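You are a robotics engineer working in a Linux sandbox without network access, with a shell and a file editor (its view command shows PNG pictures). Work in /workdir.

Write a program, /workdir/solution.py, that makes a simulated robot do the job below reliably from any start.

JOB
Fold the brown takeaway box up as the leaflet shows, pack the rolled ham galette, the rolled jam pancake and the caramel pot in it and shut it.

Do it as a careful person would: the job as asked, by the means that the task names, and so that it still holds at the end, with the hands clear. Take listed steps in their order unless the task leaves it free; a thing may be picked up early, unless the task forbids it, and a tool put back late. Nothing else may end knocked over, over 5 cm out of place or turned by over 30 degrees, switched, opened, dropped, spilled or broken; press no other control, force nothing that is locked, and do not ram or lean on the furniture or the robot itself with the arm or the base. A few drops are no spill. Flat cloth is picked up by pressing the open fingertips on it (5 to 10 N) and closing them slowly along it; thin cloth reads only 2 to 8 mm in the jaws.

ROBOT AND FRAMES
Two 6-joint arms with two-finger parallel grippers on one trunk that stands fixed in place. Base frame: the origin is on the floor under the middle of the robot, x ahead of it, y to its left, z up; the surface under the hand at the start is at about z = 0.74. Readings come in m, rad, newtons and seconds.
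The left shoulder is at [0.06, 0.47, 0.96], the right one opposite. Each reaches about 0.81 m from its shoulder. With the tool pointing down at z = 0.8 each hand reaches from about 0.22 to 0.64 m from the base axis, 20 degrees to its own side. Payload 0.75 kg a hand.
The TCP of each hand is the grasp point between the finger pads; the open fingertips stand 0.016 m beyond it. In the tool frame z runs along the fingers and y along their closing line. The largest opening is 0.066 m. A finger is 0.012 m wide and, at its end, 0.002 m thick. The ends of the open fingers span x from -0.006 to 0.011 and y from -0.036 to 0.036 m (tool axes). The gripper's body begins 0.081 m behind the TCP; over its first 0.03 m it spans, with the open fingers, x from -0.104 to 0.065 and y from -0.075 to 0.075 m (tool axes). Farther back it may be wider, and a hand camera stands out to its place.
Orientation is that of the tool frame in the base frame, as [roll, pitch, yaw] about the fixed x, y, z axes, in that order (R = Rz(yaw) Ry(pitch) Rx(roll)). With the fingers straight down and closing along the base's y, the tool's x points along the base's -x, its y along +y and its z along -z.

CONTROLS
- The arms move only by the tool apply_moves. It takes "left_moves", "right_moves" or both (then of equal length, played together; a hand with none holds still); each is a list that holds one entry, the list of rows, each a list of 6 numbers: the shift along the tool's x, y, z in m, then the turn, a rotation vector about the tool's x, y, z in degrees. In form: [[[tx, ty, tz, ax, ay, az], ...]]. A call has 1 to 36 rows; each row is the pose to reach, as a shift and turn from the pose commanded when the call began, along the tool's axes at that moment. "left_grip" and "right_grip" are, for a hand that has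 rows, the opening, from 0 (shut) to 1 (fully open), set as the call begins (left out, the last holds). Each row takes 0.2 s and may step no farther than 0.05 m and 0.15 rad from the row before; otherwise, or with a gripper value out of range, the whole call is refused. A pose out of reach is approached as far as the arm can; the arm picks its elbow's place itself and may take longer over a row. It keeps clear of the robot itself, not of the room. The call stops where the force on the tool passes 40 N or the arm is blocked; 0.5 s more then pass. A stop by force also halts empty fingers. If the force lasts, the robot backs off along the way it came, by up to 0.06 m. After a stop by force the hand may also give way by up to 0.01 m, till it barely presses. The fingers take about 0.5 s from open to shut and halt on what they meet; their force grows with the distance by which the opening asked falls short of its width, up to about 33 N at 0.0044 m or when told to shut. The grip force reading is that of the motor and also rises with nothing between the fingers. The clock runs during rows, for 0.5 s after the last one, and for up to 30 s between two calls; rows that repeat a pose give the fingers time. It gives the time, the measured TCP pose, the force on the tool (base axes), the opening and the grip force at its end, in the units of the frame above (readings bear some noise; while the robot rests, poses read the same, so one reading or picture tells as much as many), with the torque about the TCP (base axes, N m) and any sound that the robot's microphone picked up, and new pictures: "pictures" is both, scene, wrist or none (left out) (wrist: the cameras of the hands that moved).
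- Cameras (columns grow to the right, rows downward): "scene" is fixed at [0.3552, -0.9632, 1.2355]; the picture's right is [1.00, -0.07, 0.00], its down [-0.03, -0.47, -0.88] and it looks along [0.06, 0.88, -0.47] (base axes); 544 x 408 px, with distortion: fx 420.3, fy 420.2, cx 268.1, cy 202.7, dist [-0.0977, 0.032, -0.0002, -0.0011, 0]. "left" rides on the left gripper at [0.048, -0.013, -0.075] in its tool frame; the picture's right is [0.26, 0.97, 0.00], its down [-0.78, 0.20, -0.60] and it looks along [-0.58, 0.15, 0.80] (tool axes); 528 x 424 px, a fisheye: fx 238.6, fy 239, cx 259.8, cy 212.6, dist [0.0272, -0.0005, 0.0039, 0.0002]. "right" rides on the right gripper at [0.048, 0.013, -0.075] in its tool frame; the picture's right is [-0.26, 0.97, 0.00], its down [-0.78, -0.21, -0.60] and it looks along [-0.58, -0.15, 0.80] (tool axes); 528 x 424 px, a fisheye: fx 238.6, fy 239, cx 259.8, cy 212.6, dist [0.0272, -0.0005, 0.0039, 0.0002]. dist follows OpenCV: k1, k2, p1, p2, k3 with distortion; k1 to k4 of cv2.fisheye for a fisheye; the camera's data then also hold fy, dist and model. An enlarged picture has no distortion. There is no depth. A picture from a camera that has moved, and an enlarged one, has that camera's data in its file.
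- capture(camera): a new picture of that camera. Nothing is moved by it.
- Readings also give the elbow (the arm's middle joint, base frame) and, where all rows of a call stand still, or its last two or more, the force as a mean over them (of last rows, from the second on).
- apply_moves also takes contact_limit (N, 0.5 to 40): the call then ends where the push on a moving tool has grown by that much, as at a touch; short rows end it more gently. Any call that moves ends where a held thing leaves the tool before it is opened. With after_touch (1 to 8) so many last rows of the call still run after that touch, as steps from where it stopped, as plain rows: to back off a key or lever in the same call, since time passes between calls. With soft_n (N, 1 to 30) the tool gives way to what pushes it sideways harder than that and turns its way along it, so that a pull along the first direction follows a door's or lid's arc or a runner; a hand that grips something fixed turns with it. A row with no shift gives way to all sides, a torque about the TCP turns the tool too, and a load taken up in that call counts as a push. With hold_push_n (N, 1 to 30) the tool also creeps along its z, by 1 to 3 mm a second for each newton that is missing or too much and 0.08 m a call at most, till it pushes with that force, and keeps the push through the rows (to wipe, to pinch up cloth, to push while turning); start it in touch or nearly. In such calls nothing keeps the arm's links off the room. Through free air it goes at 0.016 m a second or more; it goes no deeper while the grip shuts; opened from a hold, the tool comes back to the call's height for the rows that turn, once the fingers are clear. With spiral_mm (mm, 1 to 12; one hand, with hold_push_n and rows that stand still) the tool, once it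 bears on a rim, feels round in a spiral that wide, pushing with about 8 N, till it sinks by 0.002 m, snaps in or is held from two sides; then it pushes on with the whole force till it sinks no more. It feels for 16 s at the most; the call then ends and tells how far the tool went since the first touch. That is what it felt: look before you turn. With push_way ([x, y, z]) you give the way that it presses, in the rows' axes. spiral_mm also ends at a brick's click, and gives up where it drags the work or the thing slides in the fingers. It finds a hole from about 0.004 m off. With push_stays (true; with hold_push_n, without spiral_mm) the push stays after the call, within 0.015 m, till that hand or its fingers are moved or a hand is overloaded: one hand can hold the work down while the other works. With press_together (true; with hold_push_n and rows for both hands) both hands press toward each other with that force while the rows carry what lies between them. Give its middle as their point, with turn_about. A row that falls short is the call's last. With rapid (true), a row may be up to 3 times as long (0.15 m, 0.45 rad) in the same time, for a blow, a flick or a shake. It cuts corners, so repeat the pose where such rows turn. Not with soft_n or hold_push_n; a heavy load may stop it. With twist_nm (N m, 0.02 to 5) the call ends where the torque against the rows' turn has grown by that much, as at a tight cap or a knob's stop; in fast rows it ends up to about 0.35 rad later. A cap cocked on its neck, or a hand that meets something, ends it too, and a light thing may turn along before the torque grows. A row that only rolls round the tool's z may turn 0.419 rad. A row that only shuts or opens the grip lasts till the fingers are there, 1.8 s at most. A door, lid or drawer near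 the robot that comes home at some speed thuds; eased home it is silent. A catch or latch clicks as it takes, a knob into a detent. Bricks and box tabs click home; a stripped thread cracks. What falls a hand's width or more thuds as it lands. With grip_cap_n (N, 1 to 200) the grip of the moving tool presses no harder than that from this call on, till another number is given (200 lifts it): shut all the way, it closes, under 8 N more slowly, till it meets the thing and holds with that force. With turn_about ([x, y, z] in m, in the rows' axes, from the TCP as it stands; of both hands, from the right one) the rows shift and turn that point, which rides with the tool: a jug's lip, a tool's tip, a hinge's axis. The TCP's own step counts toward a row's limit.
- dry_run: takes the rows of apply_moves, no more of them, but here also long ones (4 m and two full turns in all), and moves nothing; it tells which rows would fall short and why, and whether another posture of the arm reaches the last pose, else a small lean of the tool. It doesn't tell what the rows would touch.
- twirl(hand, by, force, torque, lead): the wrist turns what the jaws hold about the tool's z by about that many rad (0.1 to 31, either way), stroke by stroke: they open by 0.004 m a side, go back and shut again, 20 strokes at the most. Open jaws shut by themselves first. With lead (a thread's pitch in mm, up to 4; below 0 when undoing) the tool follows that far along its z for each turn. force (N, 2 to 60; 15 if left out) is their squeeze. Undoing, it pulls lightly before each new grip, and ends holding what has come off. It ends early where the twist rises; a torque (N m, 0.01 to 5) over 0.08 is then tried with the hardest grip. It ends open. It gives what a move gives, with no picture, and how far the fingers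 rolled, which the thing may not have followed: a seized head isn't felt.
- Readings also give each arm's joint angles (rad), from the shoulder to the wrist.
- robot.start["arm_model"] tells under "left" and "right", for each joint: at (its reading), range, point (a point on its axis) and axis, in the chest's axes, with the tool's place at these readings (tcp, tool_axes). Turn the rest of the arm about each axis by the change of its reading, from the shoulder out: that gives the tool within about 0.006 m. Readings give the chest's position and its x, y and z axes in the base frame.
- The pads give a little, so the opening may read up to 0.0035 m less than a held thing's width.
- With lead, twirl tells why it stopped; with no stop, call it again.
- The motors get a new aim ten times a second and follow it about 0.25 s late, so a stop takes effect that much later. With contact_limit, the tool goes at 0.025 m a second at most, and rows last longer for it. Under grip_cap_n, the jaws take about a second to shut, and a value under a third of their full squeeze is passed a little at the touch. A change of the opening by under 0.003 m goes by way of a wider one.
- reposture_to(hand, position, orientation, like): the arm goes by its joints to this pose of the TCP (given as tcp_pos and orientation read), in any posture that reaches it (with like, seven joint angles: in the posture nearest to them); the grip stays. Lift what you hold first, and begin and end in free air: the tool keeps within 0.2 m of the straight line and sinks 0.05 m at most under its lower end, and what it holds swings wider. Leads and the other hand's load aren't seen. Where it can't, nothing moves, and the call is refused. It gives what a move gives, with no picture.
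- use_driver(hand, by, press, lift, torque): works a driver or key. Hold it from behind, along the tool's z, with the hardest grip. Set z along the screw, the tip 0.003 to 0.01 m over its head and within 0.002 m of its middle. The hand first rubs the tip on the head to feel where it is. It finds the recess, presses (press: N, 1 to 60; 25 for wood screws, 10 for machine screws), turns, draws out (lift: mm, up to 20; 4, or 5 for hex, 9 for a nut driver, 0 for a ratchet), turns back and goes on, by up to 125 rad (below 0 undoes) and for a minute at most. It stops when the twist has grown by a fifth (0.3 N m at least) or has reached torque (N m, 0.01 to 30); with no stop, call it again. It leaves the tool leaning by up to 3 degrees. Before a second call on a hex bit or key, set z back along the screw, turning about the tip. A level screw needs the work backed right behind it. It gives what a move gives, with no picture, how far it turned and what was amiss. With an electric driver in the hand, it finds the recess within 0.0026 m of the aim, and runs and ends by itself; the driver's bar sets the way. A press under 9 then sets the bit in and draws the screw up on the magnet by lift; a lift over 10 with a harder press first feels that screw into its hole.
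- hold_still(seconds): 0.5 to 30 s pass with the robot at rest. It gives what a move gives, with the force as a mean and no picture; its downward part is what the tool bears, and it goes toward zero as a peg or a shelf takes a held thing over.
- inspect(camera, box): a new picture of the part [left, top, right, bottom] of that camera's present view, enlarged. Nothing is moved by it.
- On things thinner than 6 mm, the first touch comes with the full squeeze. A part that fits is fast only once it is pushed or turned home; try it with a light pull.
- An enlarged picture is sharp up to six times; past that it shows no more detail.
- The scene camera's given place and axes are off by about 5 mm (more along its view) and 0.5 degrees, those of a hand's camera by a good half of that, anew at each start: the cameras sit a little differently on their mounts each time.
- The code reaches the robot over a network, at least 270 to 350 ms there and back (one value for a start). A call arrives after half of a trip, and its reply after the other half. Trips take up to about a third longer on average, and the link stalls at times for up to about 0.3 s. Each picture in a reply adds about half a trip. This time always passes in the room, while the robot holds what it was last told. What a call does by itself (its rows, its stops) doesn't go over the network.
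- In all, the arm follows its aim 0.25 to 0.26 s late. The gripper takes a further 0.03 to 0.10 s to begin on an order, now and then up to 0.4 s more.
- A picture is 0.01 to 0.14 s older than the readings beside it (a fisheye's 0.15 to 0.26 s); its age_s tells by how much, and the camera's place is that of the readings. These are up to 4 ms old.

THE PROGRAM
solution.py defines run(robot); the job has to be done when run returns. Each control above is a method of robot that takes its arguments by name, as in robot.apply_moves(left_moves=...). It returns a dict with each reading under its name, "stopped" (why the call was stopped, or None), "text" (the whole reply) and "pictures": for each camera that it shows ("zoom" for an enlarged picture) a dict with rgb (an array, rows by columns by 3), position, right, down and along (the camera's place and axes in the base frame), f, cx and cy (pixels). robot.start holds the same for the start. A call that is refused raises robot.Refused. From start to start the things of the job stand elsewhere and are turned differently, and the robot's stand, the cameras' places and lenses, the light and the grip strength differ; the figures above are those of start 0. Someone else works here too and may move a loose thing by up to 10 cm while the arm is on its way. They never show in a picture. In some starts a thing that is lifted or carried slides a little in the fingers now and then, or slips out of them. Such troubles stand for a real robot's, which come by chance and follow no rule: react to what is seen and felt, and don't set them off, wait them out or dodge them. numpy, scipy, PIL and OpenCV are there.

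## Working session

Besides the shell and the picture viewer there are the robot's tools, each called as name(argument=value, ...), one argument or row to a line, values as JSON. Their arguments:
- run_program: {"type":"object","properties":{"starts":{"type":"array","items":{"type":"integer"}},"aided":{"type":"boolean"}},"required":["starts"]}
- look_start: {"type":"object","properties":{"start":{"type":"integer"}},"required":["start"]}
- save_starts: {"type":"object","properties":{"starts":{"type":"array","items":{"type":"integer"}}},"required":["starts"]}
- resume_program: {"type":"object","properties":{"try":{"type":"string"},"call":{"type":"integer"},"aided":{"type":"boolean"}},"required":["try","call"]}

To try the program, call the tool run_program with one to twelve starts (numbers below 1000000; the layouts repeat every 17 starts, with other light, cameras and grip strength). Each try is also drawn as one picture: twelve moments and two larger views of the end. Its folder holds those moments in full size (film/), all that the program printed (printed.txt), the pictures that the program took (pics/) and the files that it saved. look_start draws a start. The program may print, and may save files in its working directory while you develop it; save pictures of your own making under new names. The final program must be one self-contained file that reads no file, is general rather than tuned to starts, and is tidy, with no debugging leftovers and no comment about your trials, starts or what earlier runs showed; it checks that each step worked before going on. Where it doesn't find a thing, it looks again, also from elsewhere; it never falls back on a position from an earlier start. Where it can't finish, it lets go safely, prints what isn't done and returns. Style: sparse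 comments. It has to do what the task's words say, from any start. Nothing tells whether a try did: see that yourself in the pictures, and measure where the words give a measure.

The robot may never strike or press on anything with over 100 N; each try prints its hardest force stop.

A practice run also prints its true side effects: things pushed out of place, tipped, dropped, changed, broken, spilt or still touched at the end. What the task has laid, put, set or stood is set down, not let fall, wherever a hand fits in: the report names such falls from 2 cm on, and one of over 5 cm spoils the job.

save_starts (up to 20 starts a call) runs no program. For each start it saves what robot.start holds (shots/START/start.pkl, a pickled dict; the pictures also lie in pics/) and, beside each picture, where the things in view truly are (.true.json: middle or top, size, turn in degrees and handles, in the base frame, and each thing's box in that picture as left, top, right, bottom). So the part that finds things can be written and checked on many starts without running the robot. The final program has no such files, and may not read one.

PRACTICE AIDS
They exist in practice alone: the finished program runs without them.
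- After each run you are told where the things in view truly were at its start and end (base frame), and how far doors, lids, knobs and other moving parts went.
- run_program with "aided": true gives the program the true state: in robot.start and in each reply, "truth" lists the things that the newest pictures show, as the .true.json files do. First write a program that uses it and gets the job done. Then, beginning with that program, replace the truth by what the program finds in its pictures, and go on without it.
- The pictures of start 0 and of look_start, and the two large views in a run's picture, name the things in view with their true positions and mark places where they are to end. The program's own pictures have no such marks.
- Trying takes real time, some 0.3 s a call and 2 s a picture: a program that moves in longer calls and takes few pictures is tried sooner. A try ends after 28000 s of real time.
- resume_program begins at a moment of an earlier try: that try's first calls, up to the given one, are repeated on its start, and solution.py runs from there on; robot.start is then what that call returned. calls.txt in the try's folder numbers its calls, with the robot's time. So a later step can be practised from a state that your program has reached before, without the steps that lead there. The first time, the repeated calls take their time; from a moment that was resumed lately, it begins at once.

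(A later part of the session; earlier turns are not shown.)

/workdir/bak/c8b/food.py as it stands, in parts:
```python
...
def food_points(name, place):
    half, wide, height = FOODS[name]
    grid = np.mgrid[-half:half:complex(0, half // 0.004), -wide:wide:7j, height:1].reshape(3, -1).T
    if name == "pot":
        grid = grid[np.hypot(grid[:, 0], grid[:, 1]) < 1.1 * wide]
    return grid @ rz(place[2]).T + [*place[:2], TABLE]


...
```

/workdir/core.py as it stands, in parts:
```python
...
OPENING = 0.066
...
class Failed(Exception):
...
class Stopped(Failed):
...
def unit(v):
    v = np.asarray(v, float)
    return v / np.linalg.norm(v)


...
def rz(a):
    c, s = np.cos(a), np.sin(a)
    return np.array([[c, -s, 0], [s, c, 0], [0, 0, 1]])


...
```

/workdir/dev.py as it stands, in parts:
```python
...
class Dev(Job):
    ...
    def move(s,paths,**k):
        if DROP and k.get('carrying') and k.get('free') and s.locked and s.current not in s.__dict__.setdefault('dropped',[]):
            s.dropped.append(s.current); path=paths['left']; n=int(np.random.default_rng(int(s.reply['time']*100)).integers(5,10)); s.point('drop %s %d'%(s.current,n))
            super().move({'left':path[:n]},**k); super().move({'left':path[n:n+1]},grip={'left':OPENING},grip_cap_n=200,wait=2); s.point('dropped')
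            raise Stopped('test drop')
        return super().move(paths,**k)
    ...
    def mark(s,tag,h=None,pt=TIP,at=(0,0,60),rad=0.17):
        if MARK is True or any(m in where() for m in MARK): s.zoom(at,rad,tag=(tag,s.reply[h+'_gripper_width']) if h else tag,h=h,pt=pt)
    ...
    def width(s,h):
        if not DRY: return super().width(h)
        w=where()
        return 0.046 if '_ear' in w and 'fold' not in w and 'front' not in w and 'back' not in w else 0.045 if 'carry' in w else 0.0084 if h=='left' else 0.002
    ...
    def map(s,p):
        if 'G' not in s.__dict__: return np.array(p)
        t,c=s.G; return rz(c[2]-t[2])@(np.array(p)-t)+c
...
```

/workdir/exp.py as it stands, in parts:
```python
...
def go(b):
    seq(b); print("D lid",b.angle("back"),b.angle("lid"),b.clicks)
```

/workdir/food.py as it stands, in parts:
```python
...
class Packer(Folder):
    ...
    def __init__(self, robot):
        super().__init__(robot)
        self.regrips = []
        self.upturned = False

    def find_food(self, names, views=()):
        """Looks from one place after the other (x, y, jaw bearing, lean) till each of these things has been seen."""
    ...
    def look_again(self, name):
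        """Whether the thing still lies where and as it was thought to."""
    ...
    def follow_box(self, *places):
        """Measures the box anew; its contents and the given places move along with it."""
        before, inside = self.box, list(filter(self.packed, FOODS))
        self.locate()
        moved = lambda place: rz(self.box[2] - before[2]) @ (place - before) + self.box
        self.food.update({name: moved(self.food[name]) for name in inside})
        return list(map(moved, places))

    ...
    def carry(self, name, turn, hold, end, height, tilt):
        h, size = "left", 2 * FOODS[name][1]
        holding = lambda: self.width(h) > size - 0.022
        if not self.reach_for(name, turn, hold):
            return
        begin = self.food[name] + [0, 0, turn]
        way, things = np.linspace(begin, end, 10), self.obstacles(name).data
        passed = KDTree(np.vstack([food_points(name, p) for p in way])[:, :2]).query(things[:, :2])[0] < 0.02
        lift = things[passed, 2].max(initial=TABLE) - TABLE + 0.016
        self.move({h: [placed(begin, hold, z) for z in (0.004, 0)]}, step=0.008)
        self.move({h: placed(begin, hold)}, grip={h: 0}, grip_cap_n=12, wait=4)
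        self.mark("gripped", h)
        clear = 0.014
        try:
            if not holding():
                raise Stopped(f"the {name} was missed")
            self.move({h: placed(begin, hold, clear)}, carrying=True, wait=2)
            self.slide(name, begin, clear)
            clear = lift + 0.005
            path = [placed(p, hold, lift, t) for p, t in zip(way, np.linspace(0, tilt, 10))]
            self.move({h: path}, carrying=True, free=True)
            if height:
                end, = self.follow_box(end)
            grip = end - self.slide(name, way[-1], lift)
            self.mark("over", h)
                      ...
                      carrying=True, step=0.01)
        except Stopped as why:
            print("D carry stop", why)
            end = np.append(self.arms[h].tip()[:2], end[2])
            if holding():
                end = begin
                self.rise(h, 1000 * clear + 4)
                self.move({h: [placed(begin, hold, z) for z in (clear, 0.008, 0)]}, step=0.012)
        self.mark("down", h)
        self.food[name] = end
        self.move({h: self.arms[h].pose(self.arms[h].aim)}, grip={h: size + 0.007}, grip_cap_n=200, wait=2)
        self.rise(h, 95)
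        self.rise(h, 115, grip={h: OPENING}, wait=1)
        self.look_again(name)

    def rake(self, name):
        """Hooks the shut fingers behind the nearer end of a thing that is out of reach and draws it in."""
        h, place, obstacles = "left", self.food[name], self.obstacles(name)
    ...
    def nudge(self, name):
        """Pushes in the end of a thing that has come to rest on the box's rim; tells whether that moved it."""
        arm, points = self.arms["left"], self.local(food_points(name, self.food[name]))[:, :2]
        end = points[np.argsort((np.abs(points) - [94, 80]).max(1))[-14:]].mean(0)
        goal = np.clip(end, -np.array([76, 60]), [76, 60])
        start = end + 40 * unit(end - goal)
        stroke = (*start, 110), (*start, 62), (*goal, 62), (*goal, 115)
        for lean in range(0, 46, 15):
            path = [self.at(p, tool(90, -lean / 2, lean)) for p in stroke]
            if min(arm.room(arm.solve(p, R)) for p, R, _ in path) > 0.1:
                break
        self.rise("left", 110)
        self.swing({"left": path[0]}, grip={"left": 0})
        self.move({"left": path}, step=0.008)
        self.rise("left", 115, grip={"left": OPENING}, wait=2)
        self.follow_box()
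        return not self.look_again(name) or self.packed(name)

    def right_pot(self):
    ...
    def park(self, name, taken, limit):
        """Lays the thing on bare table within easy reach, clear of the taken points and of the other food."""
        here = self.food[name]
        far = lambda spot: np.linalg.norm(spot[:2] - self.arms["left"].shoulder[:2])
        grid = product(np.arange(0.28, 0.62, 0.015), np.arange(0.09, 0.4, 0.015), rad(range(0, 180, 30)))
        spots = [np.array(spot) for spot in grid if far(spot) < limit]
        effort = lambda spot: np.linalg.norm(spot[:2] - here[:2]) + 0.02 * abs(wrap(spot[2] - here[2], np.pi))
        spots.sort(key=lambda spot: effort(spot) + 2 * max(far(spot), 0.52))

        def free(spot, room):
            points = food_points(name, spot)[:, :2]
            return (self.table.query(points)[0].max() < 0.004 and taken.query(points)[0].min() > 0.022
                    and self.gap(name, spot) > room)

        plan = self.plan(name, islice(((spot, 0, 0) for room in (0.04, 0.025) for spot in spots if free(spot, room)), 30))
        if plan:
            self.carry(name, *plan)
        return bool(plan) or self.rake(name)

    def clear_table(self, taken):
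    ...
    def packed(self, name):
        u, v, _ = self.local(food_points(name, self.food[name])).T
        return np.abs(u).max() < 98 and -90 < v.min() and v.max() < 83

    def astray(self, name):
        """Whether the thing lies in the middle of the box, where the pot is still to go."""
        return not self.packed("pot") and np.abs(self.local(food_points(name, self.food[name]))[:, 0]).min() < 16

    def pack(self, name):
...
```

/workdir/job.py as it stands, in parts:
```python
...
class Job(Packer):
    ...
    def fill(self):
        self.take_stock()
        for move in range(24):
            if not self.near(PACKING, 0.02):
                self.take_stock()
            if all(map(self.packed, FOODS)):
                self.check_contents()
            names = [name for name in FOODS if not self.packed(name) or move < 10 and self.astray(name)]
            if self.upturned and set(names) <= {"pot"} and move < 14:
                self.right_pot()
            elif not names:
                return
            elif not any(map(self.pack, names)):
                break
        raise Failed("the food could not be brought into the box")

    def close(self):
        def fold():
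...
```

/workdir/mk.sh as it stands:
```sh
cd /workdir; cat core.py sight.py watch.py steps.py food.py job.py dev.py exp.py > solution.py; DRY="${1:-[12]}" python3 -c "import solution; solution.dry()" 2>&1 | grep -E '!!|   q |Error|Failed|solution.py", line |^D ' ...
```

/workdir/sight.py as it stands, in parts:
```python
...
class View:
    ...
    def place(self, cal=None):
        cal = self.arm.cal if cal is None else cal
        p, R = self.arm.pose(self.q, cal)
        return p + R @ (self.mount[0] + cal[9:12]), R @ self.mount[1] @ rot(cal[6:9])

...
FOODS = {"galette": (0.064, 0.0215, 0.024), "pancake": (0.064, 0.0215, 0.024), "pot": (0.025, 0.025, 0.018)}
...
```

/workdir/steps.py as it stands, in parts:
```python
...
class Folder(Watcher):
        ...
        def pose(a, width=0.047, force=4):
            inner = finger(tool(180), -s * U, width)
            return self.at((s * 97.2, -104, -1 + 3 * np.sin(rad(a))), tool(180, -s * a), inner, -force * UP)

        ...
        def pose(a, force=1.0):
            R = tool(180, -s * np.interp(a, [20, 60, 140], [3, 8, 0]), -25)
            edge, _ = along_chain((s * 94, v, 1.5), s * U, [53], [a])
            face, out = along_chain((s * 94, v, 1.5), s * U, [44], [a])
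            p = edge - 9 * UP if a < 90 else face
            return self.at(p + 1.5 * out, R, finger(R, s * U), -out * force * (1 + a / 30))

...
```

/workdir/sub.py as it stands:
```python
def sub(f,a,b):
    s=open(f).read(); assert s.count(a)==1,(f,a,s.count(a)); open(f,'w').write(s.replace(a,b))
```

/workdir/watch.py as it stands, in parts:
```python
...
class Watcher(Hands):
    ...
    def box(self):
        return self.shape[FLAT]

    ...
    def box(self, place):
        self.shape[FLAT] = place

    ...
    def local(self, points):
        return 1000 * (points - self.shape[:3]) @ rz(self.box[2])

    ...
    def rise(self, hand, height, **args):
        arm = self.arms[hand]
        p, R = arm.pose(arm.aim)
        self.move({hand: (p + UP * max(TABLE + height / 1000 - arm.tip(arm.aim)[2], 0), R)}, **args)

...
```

```bash
cd /workdir && cat > /tmp/e.py <<'E'
from sub import sub
sub('food.py','''        self.upturned = False

''','''        self.fallen = set()
        self.upturned = False

''')
sub('food.py','holding = lambda: self.width(h) > size - 0.022','holding = lambda: -0.022 < self.width(h) - size < 0.005')
sub('food.py','''        clear = 0.014
        try:
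            if not holding():
                raise Stopped(f"the {name} was missed")
''','''        clear, taken = 0.014, holding()
        try:
            if not taken:
                raise Stopped(f"the {name} is not alone between the fingers")
            self.fallen.discard(name)
''')
sub('food.py','''        self.mark("down", h)
        self.food[name] = end
''','''        self.mark("down", h)
        laid = holding()
        if taken and not laid:
            print(f"The {name} slipped out of the fingers.")
            self.fallen.add(name)
        self.food[name] = end
''')
sub('food.py','''        self.rise(h, 115, grip={h: OPENING}, wait=1)
        self.look_again(name)
''','''        self.rise(h, 115, grip={h: OPENING}, wait=1)
        if self.locked and not laid:
            self.follow_box()
        self.look_again(name)
''')
sub('food.py','''        arm, points = self.arms["left"], self.local(food_points(name, self.food[name]))[:, :2]
        end = points[np.argsort((np.abs(points) - [94, 80]).max(1))[-14:]].mean(0)
        goal = np.clip(end, -np.array([76, 60]), [76, 60])
        start = end + 40 * unit(end - goal)
''','''        arm, place, inside = self.arms["left"], self.food[name], np.array([76, 60])
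        middle, half = self.local(place)[:2], 1000 * FOODS[name][0]
        axis = rz(np.arctan2(*middle[::-1]) if name == "pot" else place[2] - self.box[2])[:2, 0]
        out = max(axis, -axis, key=lambda way: (np.abs(middle + half * way) - inside).max())
        start, goal = middle + (half + 35) * out, np.clip(middle + half * out, -inside, inside) - 8 * out
''')
sub('food.py','''        self.follow_box()
        return not self.look_again(name) or self.packed(name)
''','''        self.fallen.add(name)
        self.follow_box()
        return not self.look_again(name) or self.packed(name)
''')
sub('food.py','''        """Whether the thing lies in the middle of the box, where the pot is still to go."""
        return not self.packed("pot") and np.abs(self.local(food_points(name, self.food[name]))[:, 0]).min() < 16
''','''        """Whether the thing lies just as it fell, or in the middle of the box where the pot is still to go."""
        u = self.local(food_points(name, self.food[name]))[:, 0]
        return name in self.fallen or not self.packed("pot") and np.abs(u).min() < 16
''')
E
python3 - < /tmp/e.py && sed -n '/    def carry/,/    def rake/p' food.py
```

```text
    def carry(self, name, turn, hold, end, height, tilt):
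        h, size = "left", 2 * FOODS[name][1]
        holding = lambda: -0.022 < self.width(h) - size < 0.005
        if not self.reach_for(name, turn, hold):
            return
        begin = self.food[name] + [0, 0, turn]
        way, things = np.linspace(begin, end, 10), self.obstacles(name).data
        passed = KDTree(np.vstack([food_points(name, p) for p in way])[:, :2]).query(things[:, :2])[0] < 0.02
        lift = things[passed, 2].max(initial=TABLE) - TABLE + 0.016
        self.move({h: [placed(begin, hold, z) for z in (0.004, 0)]}, step=0.008)
        self.move({h: placed(begin, hold)}, grip={h: 0}, grip_cap_n=12, wait=4)
        self.mark("gripped", h)
        clear, taken = 0.014, holding()
        try:
            if not taken:
                raise Stopped(f"the {name} is not alone between the fingers")
            self.fallen.discard(name)
            self.move({h: placed(begin, hold, clear)}, carrying=True, wait=2)
            self.slide(name, begin, clear)
            clear = lift + 0.005
            path = [placed(p, hold, lift, t) for p, t in zip(way, np.linspace(0, tilt, 10))]
            self.move({h: path}, carrying=True, free=True)
            if height:
                end, = self.follow_box(end)
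            grip = end - self.slide(name, way[-1], lift)
            self.mark("over", h)
            self.move({h: [placed(grip, hold, z, tilt) for z in (lift, height + 0.008, height + 0.002, height)]},
                      carrying=True, step=0.01)
        except Stopped as why:
            print("D carry stop", why)
            end = np.append(self.arms[h].tip()[:2], end[2])
            if holding():
                end = begin
                self.rise(h, 1000 * clear + 4)
                self.move({h: [placed(begin, hold, z) for z in (clear, 0.008, 0)]}, step=0.012)
        self.mark("down", h)
        laid = holding()
        if taken and not laid:
            print(f"The {name} slipped out of the fingers.")
            self.fallen.add(name)
        self.food[name] = end
        self.move({h: self.arms[h].pose(self.arms[h].aim)}, grip={h: size + 0.007}, grip_cap_n=200, wait=2)
        self.rise(h, 95)
        self.rise(h, 115, grip={h: OPENING}, wait=1)
        if self.locked and not laid:
            self.follow_box()
        self.look_again(name)

    def rake(self, name):
```

```bash
cd /workdir && cat > /tmp/e.py <<'E'
from sub import sub
sub('food.py','''        self.move({h: self.arms[h].pose(self.arms[h].aim)}, grip={h: size + 0.007}, grip_cap_n=200, wait=2)
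''','''        width = max(size, self.width(h)) + 0.007
        self.move({h: self.arms[h].pose(self.arms[h].aim)}, grip={h: width}, grip_cap_n=200, wait=2)
''')
sub('food.py','''        return bool(plan) or self.rake(name)
''','''        in_box = self.locked and self.packed(name)
        return bool(plan) or not in_box and self.rake(name)
''')
sub('job.py','''            elif not names:
                return
            elif not any(map(self.pack, names)):
                break
        raise Failed("the food could not be brought into the box")
''','''            elif not any(map(self.pack, names)):
                break
        if not all(map(self.packed, FOODS)):
            raise Failed("the food could not be brought into the box")
''')
E
python3 - < /tmp/e.py && sh mk.sh "[12]"; grep -n "def close_on_ear" -A32 steps.py; grep -n "def pinch_near_ear" -A22 steps.py
```

```text
D start 12
D carry galette [539. 119.  26.] -> [520. 210. 270.] lean 7 off 0 cpu 0
D carry pot [336. 225. 149.] -> [340. 240. 300.] lean 0 off 0 cpu 1
  !! 113 fold/fold_ear {'arms': 10}
  !! 121 fold/raise_front {'ltable': 11}
D carry galette [520. 210. 270.] -> [416. -34. 450.] lean 24 off -2 cpu 2
D carry pancake [425. 163. -98.] -> [314. -34.  90.] lean 7 off 0 cpu 2
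D carry pot [340. 240. 300.] -> [365. -30. 540.] lean 15 off -1 cpu 2
D lid 90.0 90.0 0
D time 920
19:    def close_on_ear(self, s, pose):
20-        for _ in range(3):
21-            with suppress(Stopped):
22-                self.move({"right": pose}, grip={"right": 0.042}, wait=2)
23-                break
24-        self.box += rz(self.box[2]) @ U * (self.local(self.arms["right"].tip())[0] - s * 121.5) / 1000
25-        self.mark("pinch", "right")
26-        if self.width("right") < 0.0438:
27-            raise Stopped("the ear was missed")
28-
29-    def pinch_far_ear(self):
30-        """The outer finger shoves the back ear's edge, which puts the inner one over the slit beside the ear."""
31-        h, width = "right", 0.0482
32-        outer = finger(tool(180), U, width)
33-        pose = lambda u, z, lean, force=0: self.at((144.5 + u, -104, z), tool(180, lean), outer, -force * UP)
34-        self.hover(h, lambda: pose(0, 70, 2), width)
35-        self.move({h: [pose(5, z, 5) for z in (25, 15, 10, 7)]}, free=True)
36-        path = [pose(5, 0.5, 5, 1), pose(-6, 0.5, 6.5, 1), pose(-7, -0.5, 1, 3), pose(-7, -1.5, 0, 4)]
37-        self.move({h: path}, step=0.002, turn=0.02)
38-        self.close_on_ear(1, path[-1])
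39-
40-    def pinch_near_ear(self):
41-        """The inner finger slides over the blank, which the left hand holds, till it drops into the slit."""
42-        h, width = "right", 0.056
43-        inner = finger(tool(180), U, width)
44-        pose = lambda u, z, lean, force=0: self.at((-u, -104, z), tool(180, lean), inner, -force * UP)
45-        self.hover(h, lambda: pose(91, 70, 0), width)
46-        self.move({h: [pose(91, z, 2) for z in (25, 15, 10, 7)]}, free=True)
47-        self.move({h: [pose(90, 5, 2), pose(90, 2.5, 2, 5)]}, step=0.002)
48-        depth = min(self.local(self.arms[h].tip())[2] - 2.5, 1.5)
49-        for aim in (102, 105, 108, 111):
50-            self.move({h: pose(aim, depth, 2, 5)}, step=0.001)
51-            reached = -self.local(self.arms[h].tip())[0] - 500 * self.width(h)
40:    def pinch_near_ear(self):
41-        """The inner finger slides over the blank, which the left hand holds, till it drops into the slit."""
42-        h, width = "right", 0.056
43-        inner = finger(tool(180), U, width)
44-        pose = lambda u, z, lean, force=0: self.at((-u, -104, z), tool(180, lean), inner, -force * UP)
45-        self.hover(h, lambda: pose(91, 70, 0), width)
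46-        self.move({h: [pose(91, z, 2) for z in (25, 15, 10, 7)]}, free=True)
47-        self.move({h: [pose(90, 5, 2), pose(90, 2.5, 2, 5)]}, step=0.002)
48-        depth = min(self.local(self.arms[h].tip())[2] - 2.5, 1.5)
49-        for aim in (102, 105, 108, 111):
50-            self.move({h: pose(aim, depth, 2, 5)}, step=0.001)
51-            reached = -self.local(self.arms[h].tip())[0] - 500 * self.width(h)
52-            if reached > 97:
53-                break
54-        self.move({h: pose(reached + 1, -0.5, 0, 4)}, step=0.002, turn=0.02)
55-        self.close_on_ear(-1, pose(reached - 4, -1, 0, 4))
56-
57-    def drag(self, hand, goal, lift=0.004):
58-        p, R = self.arms[hand].pose()
59-        here = np.array([*self.box[:2], 0])
60-        path = []
61-        for t in np.linspace(0, 1, 6):
62-            x, y, turn = (np.array(goal) - self.box) * t
```

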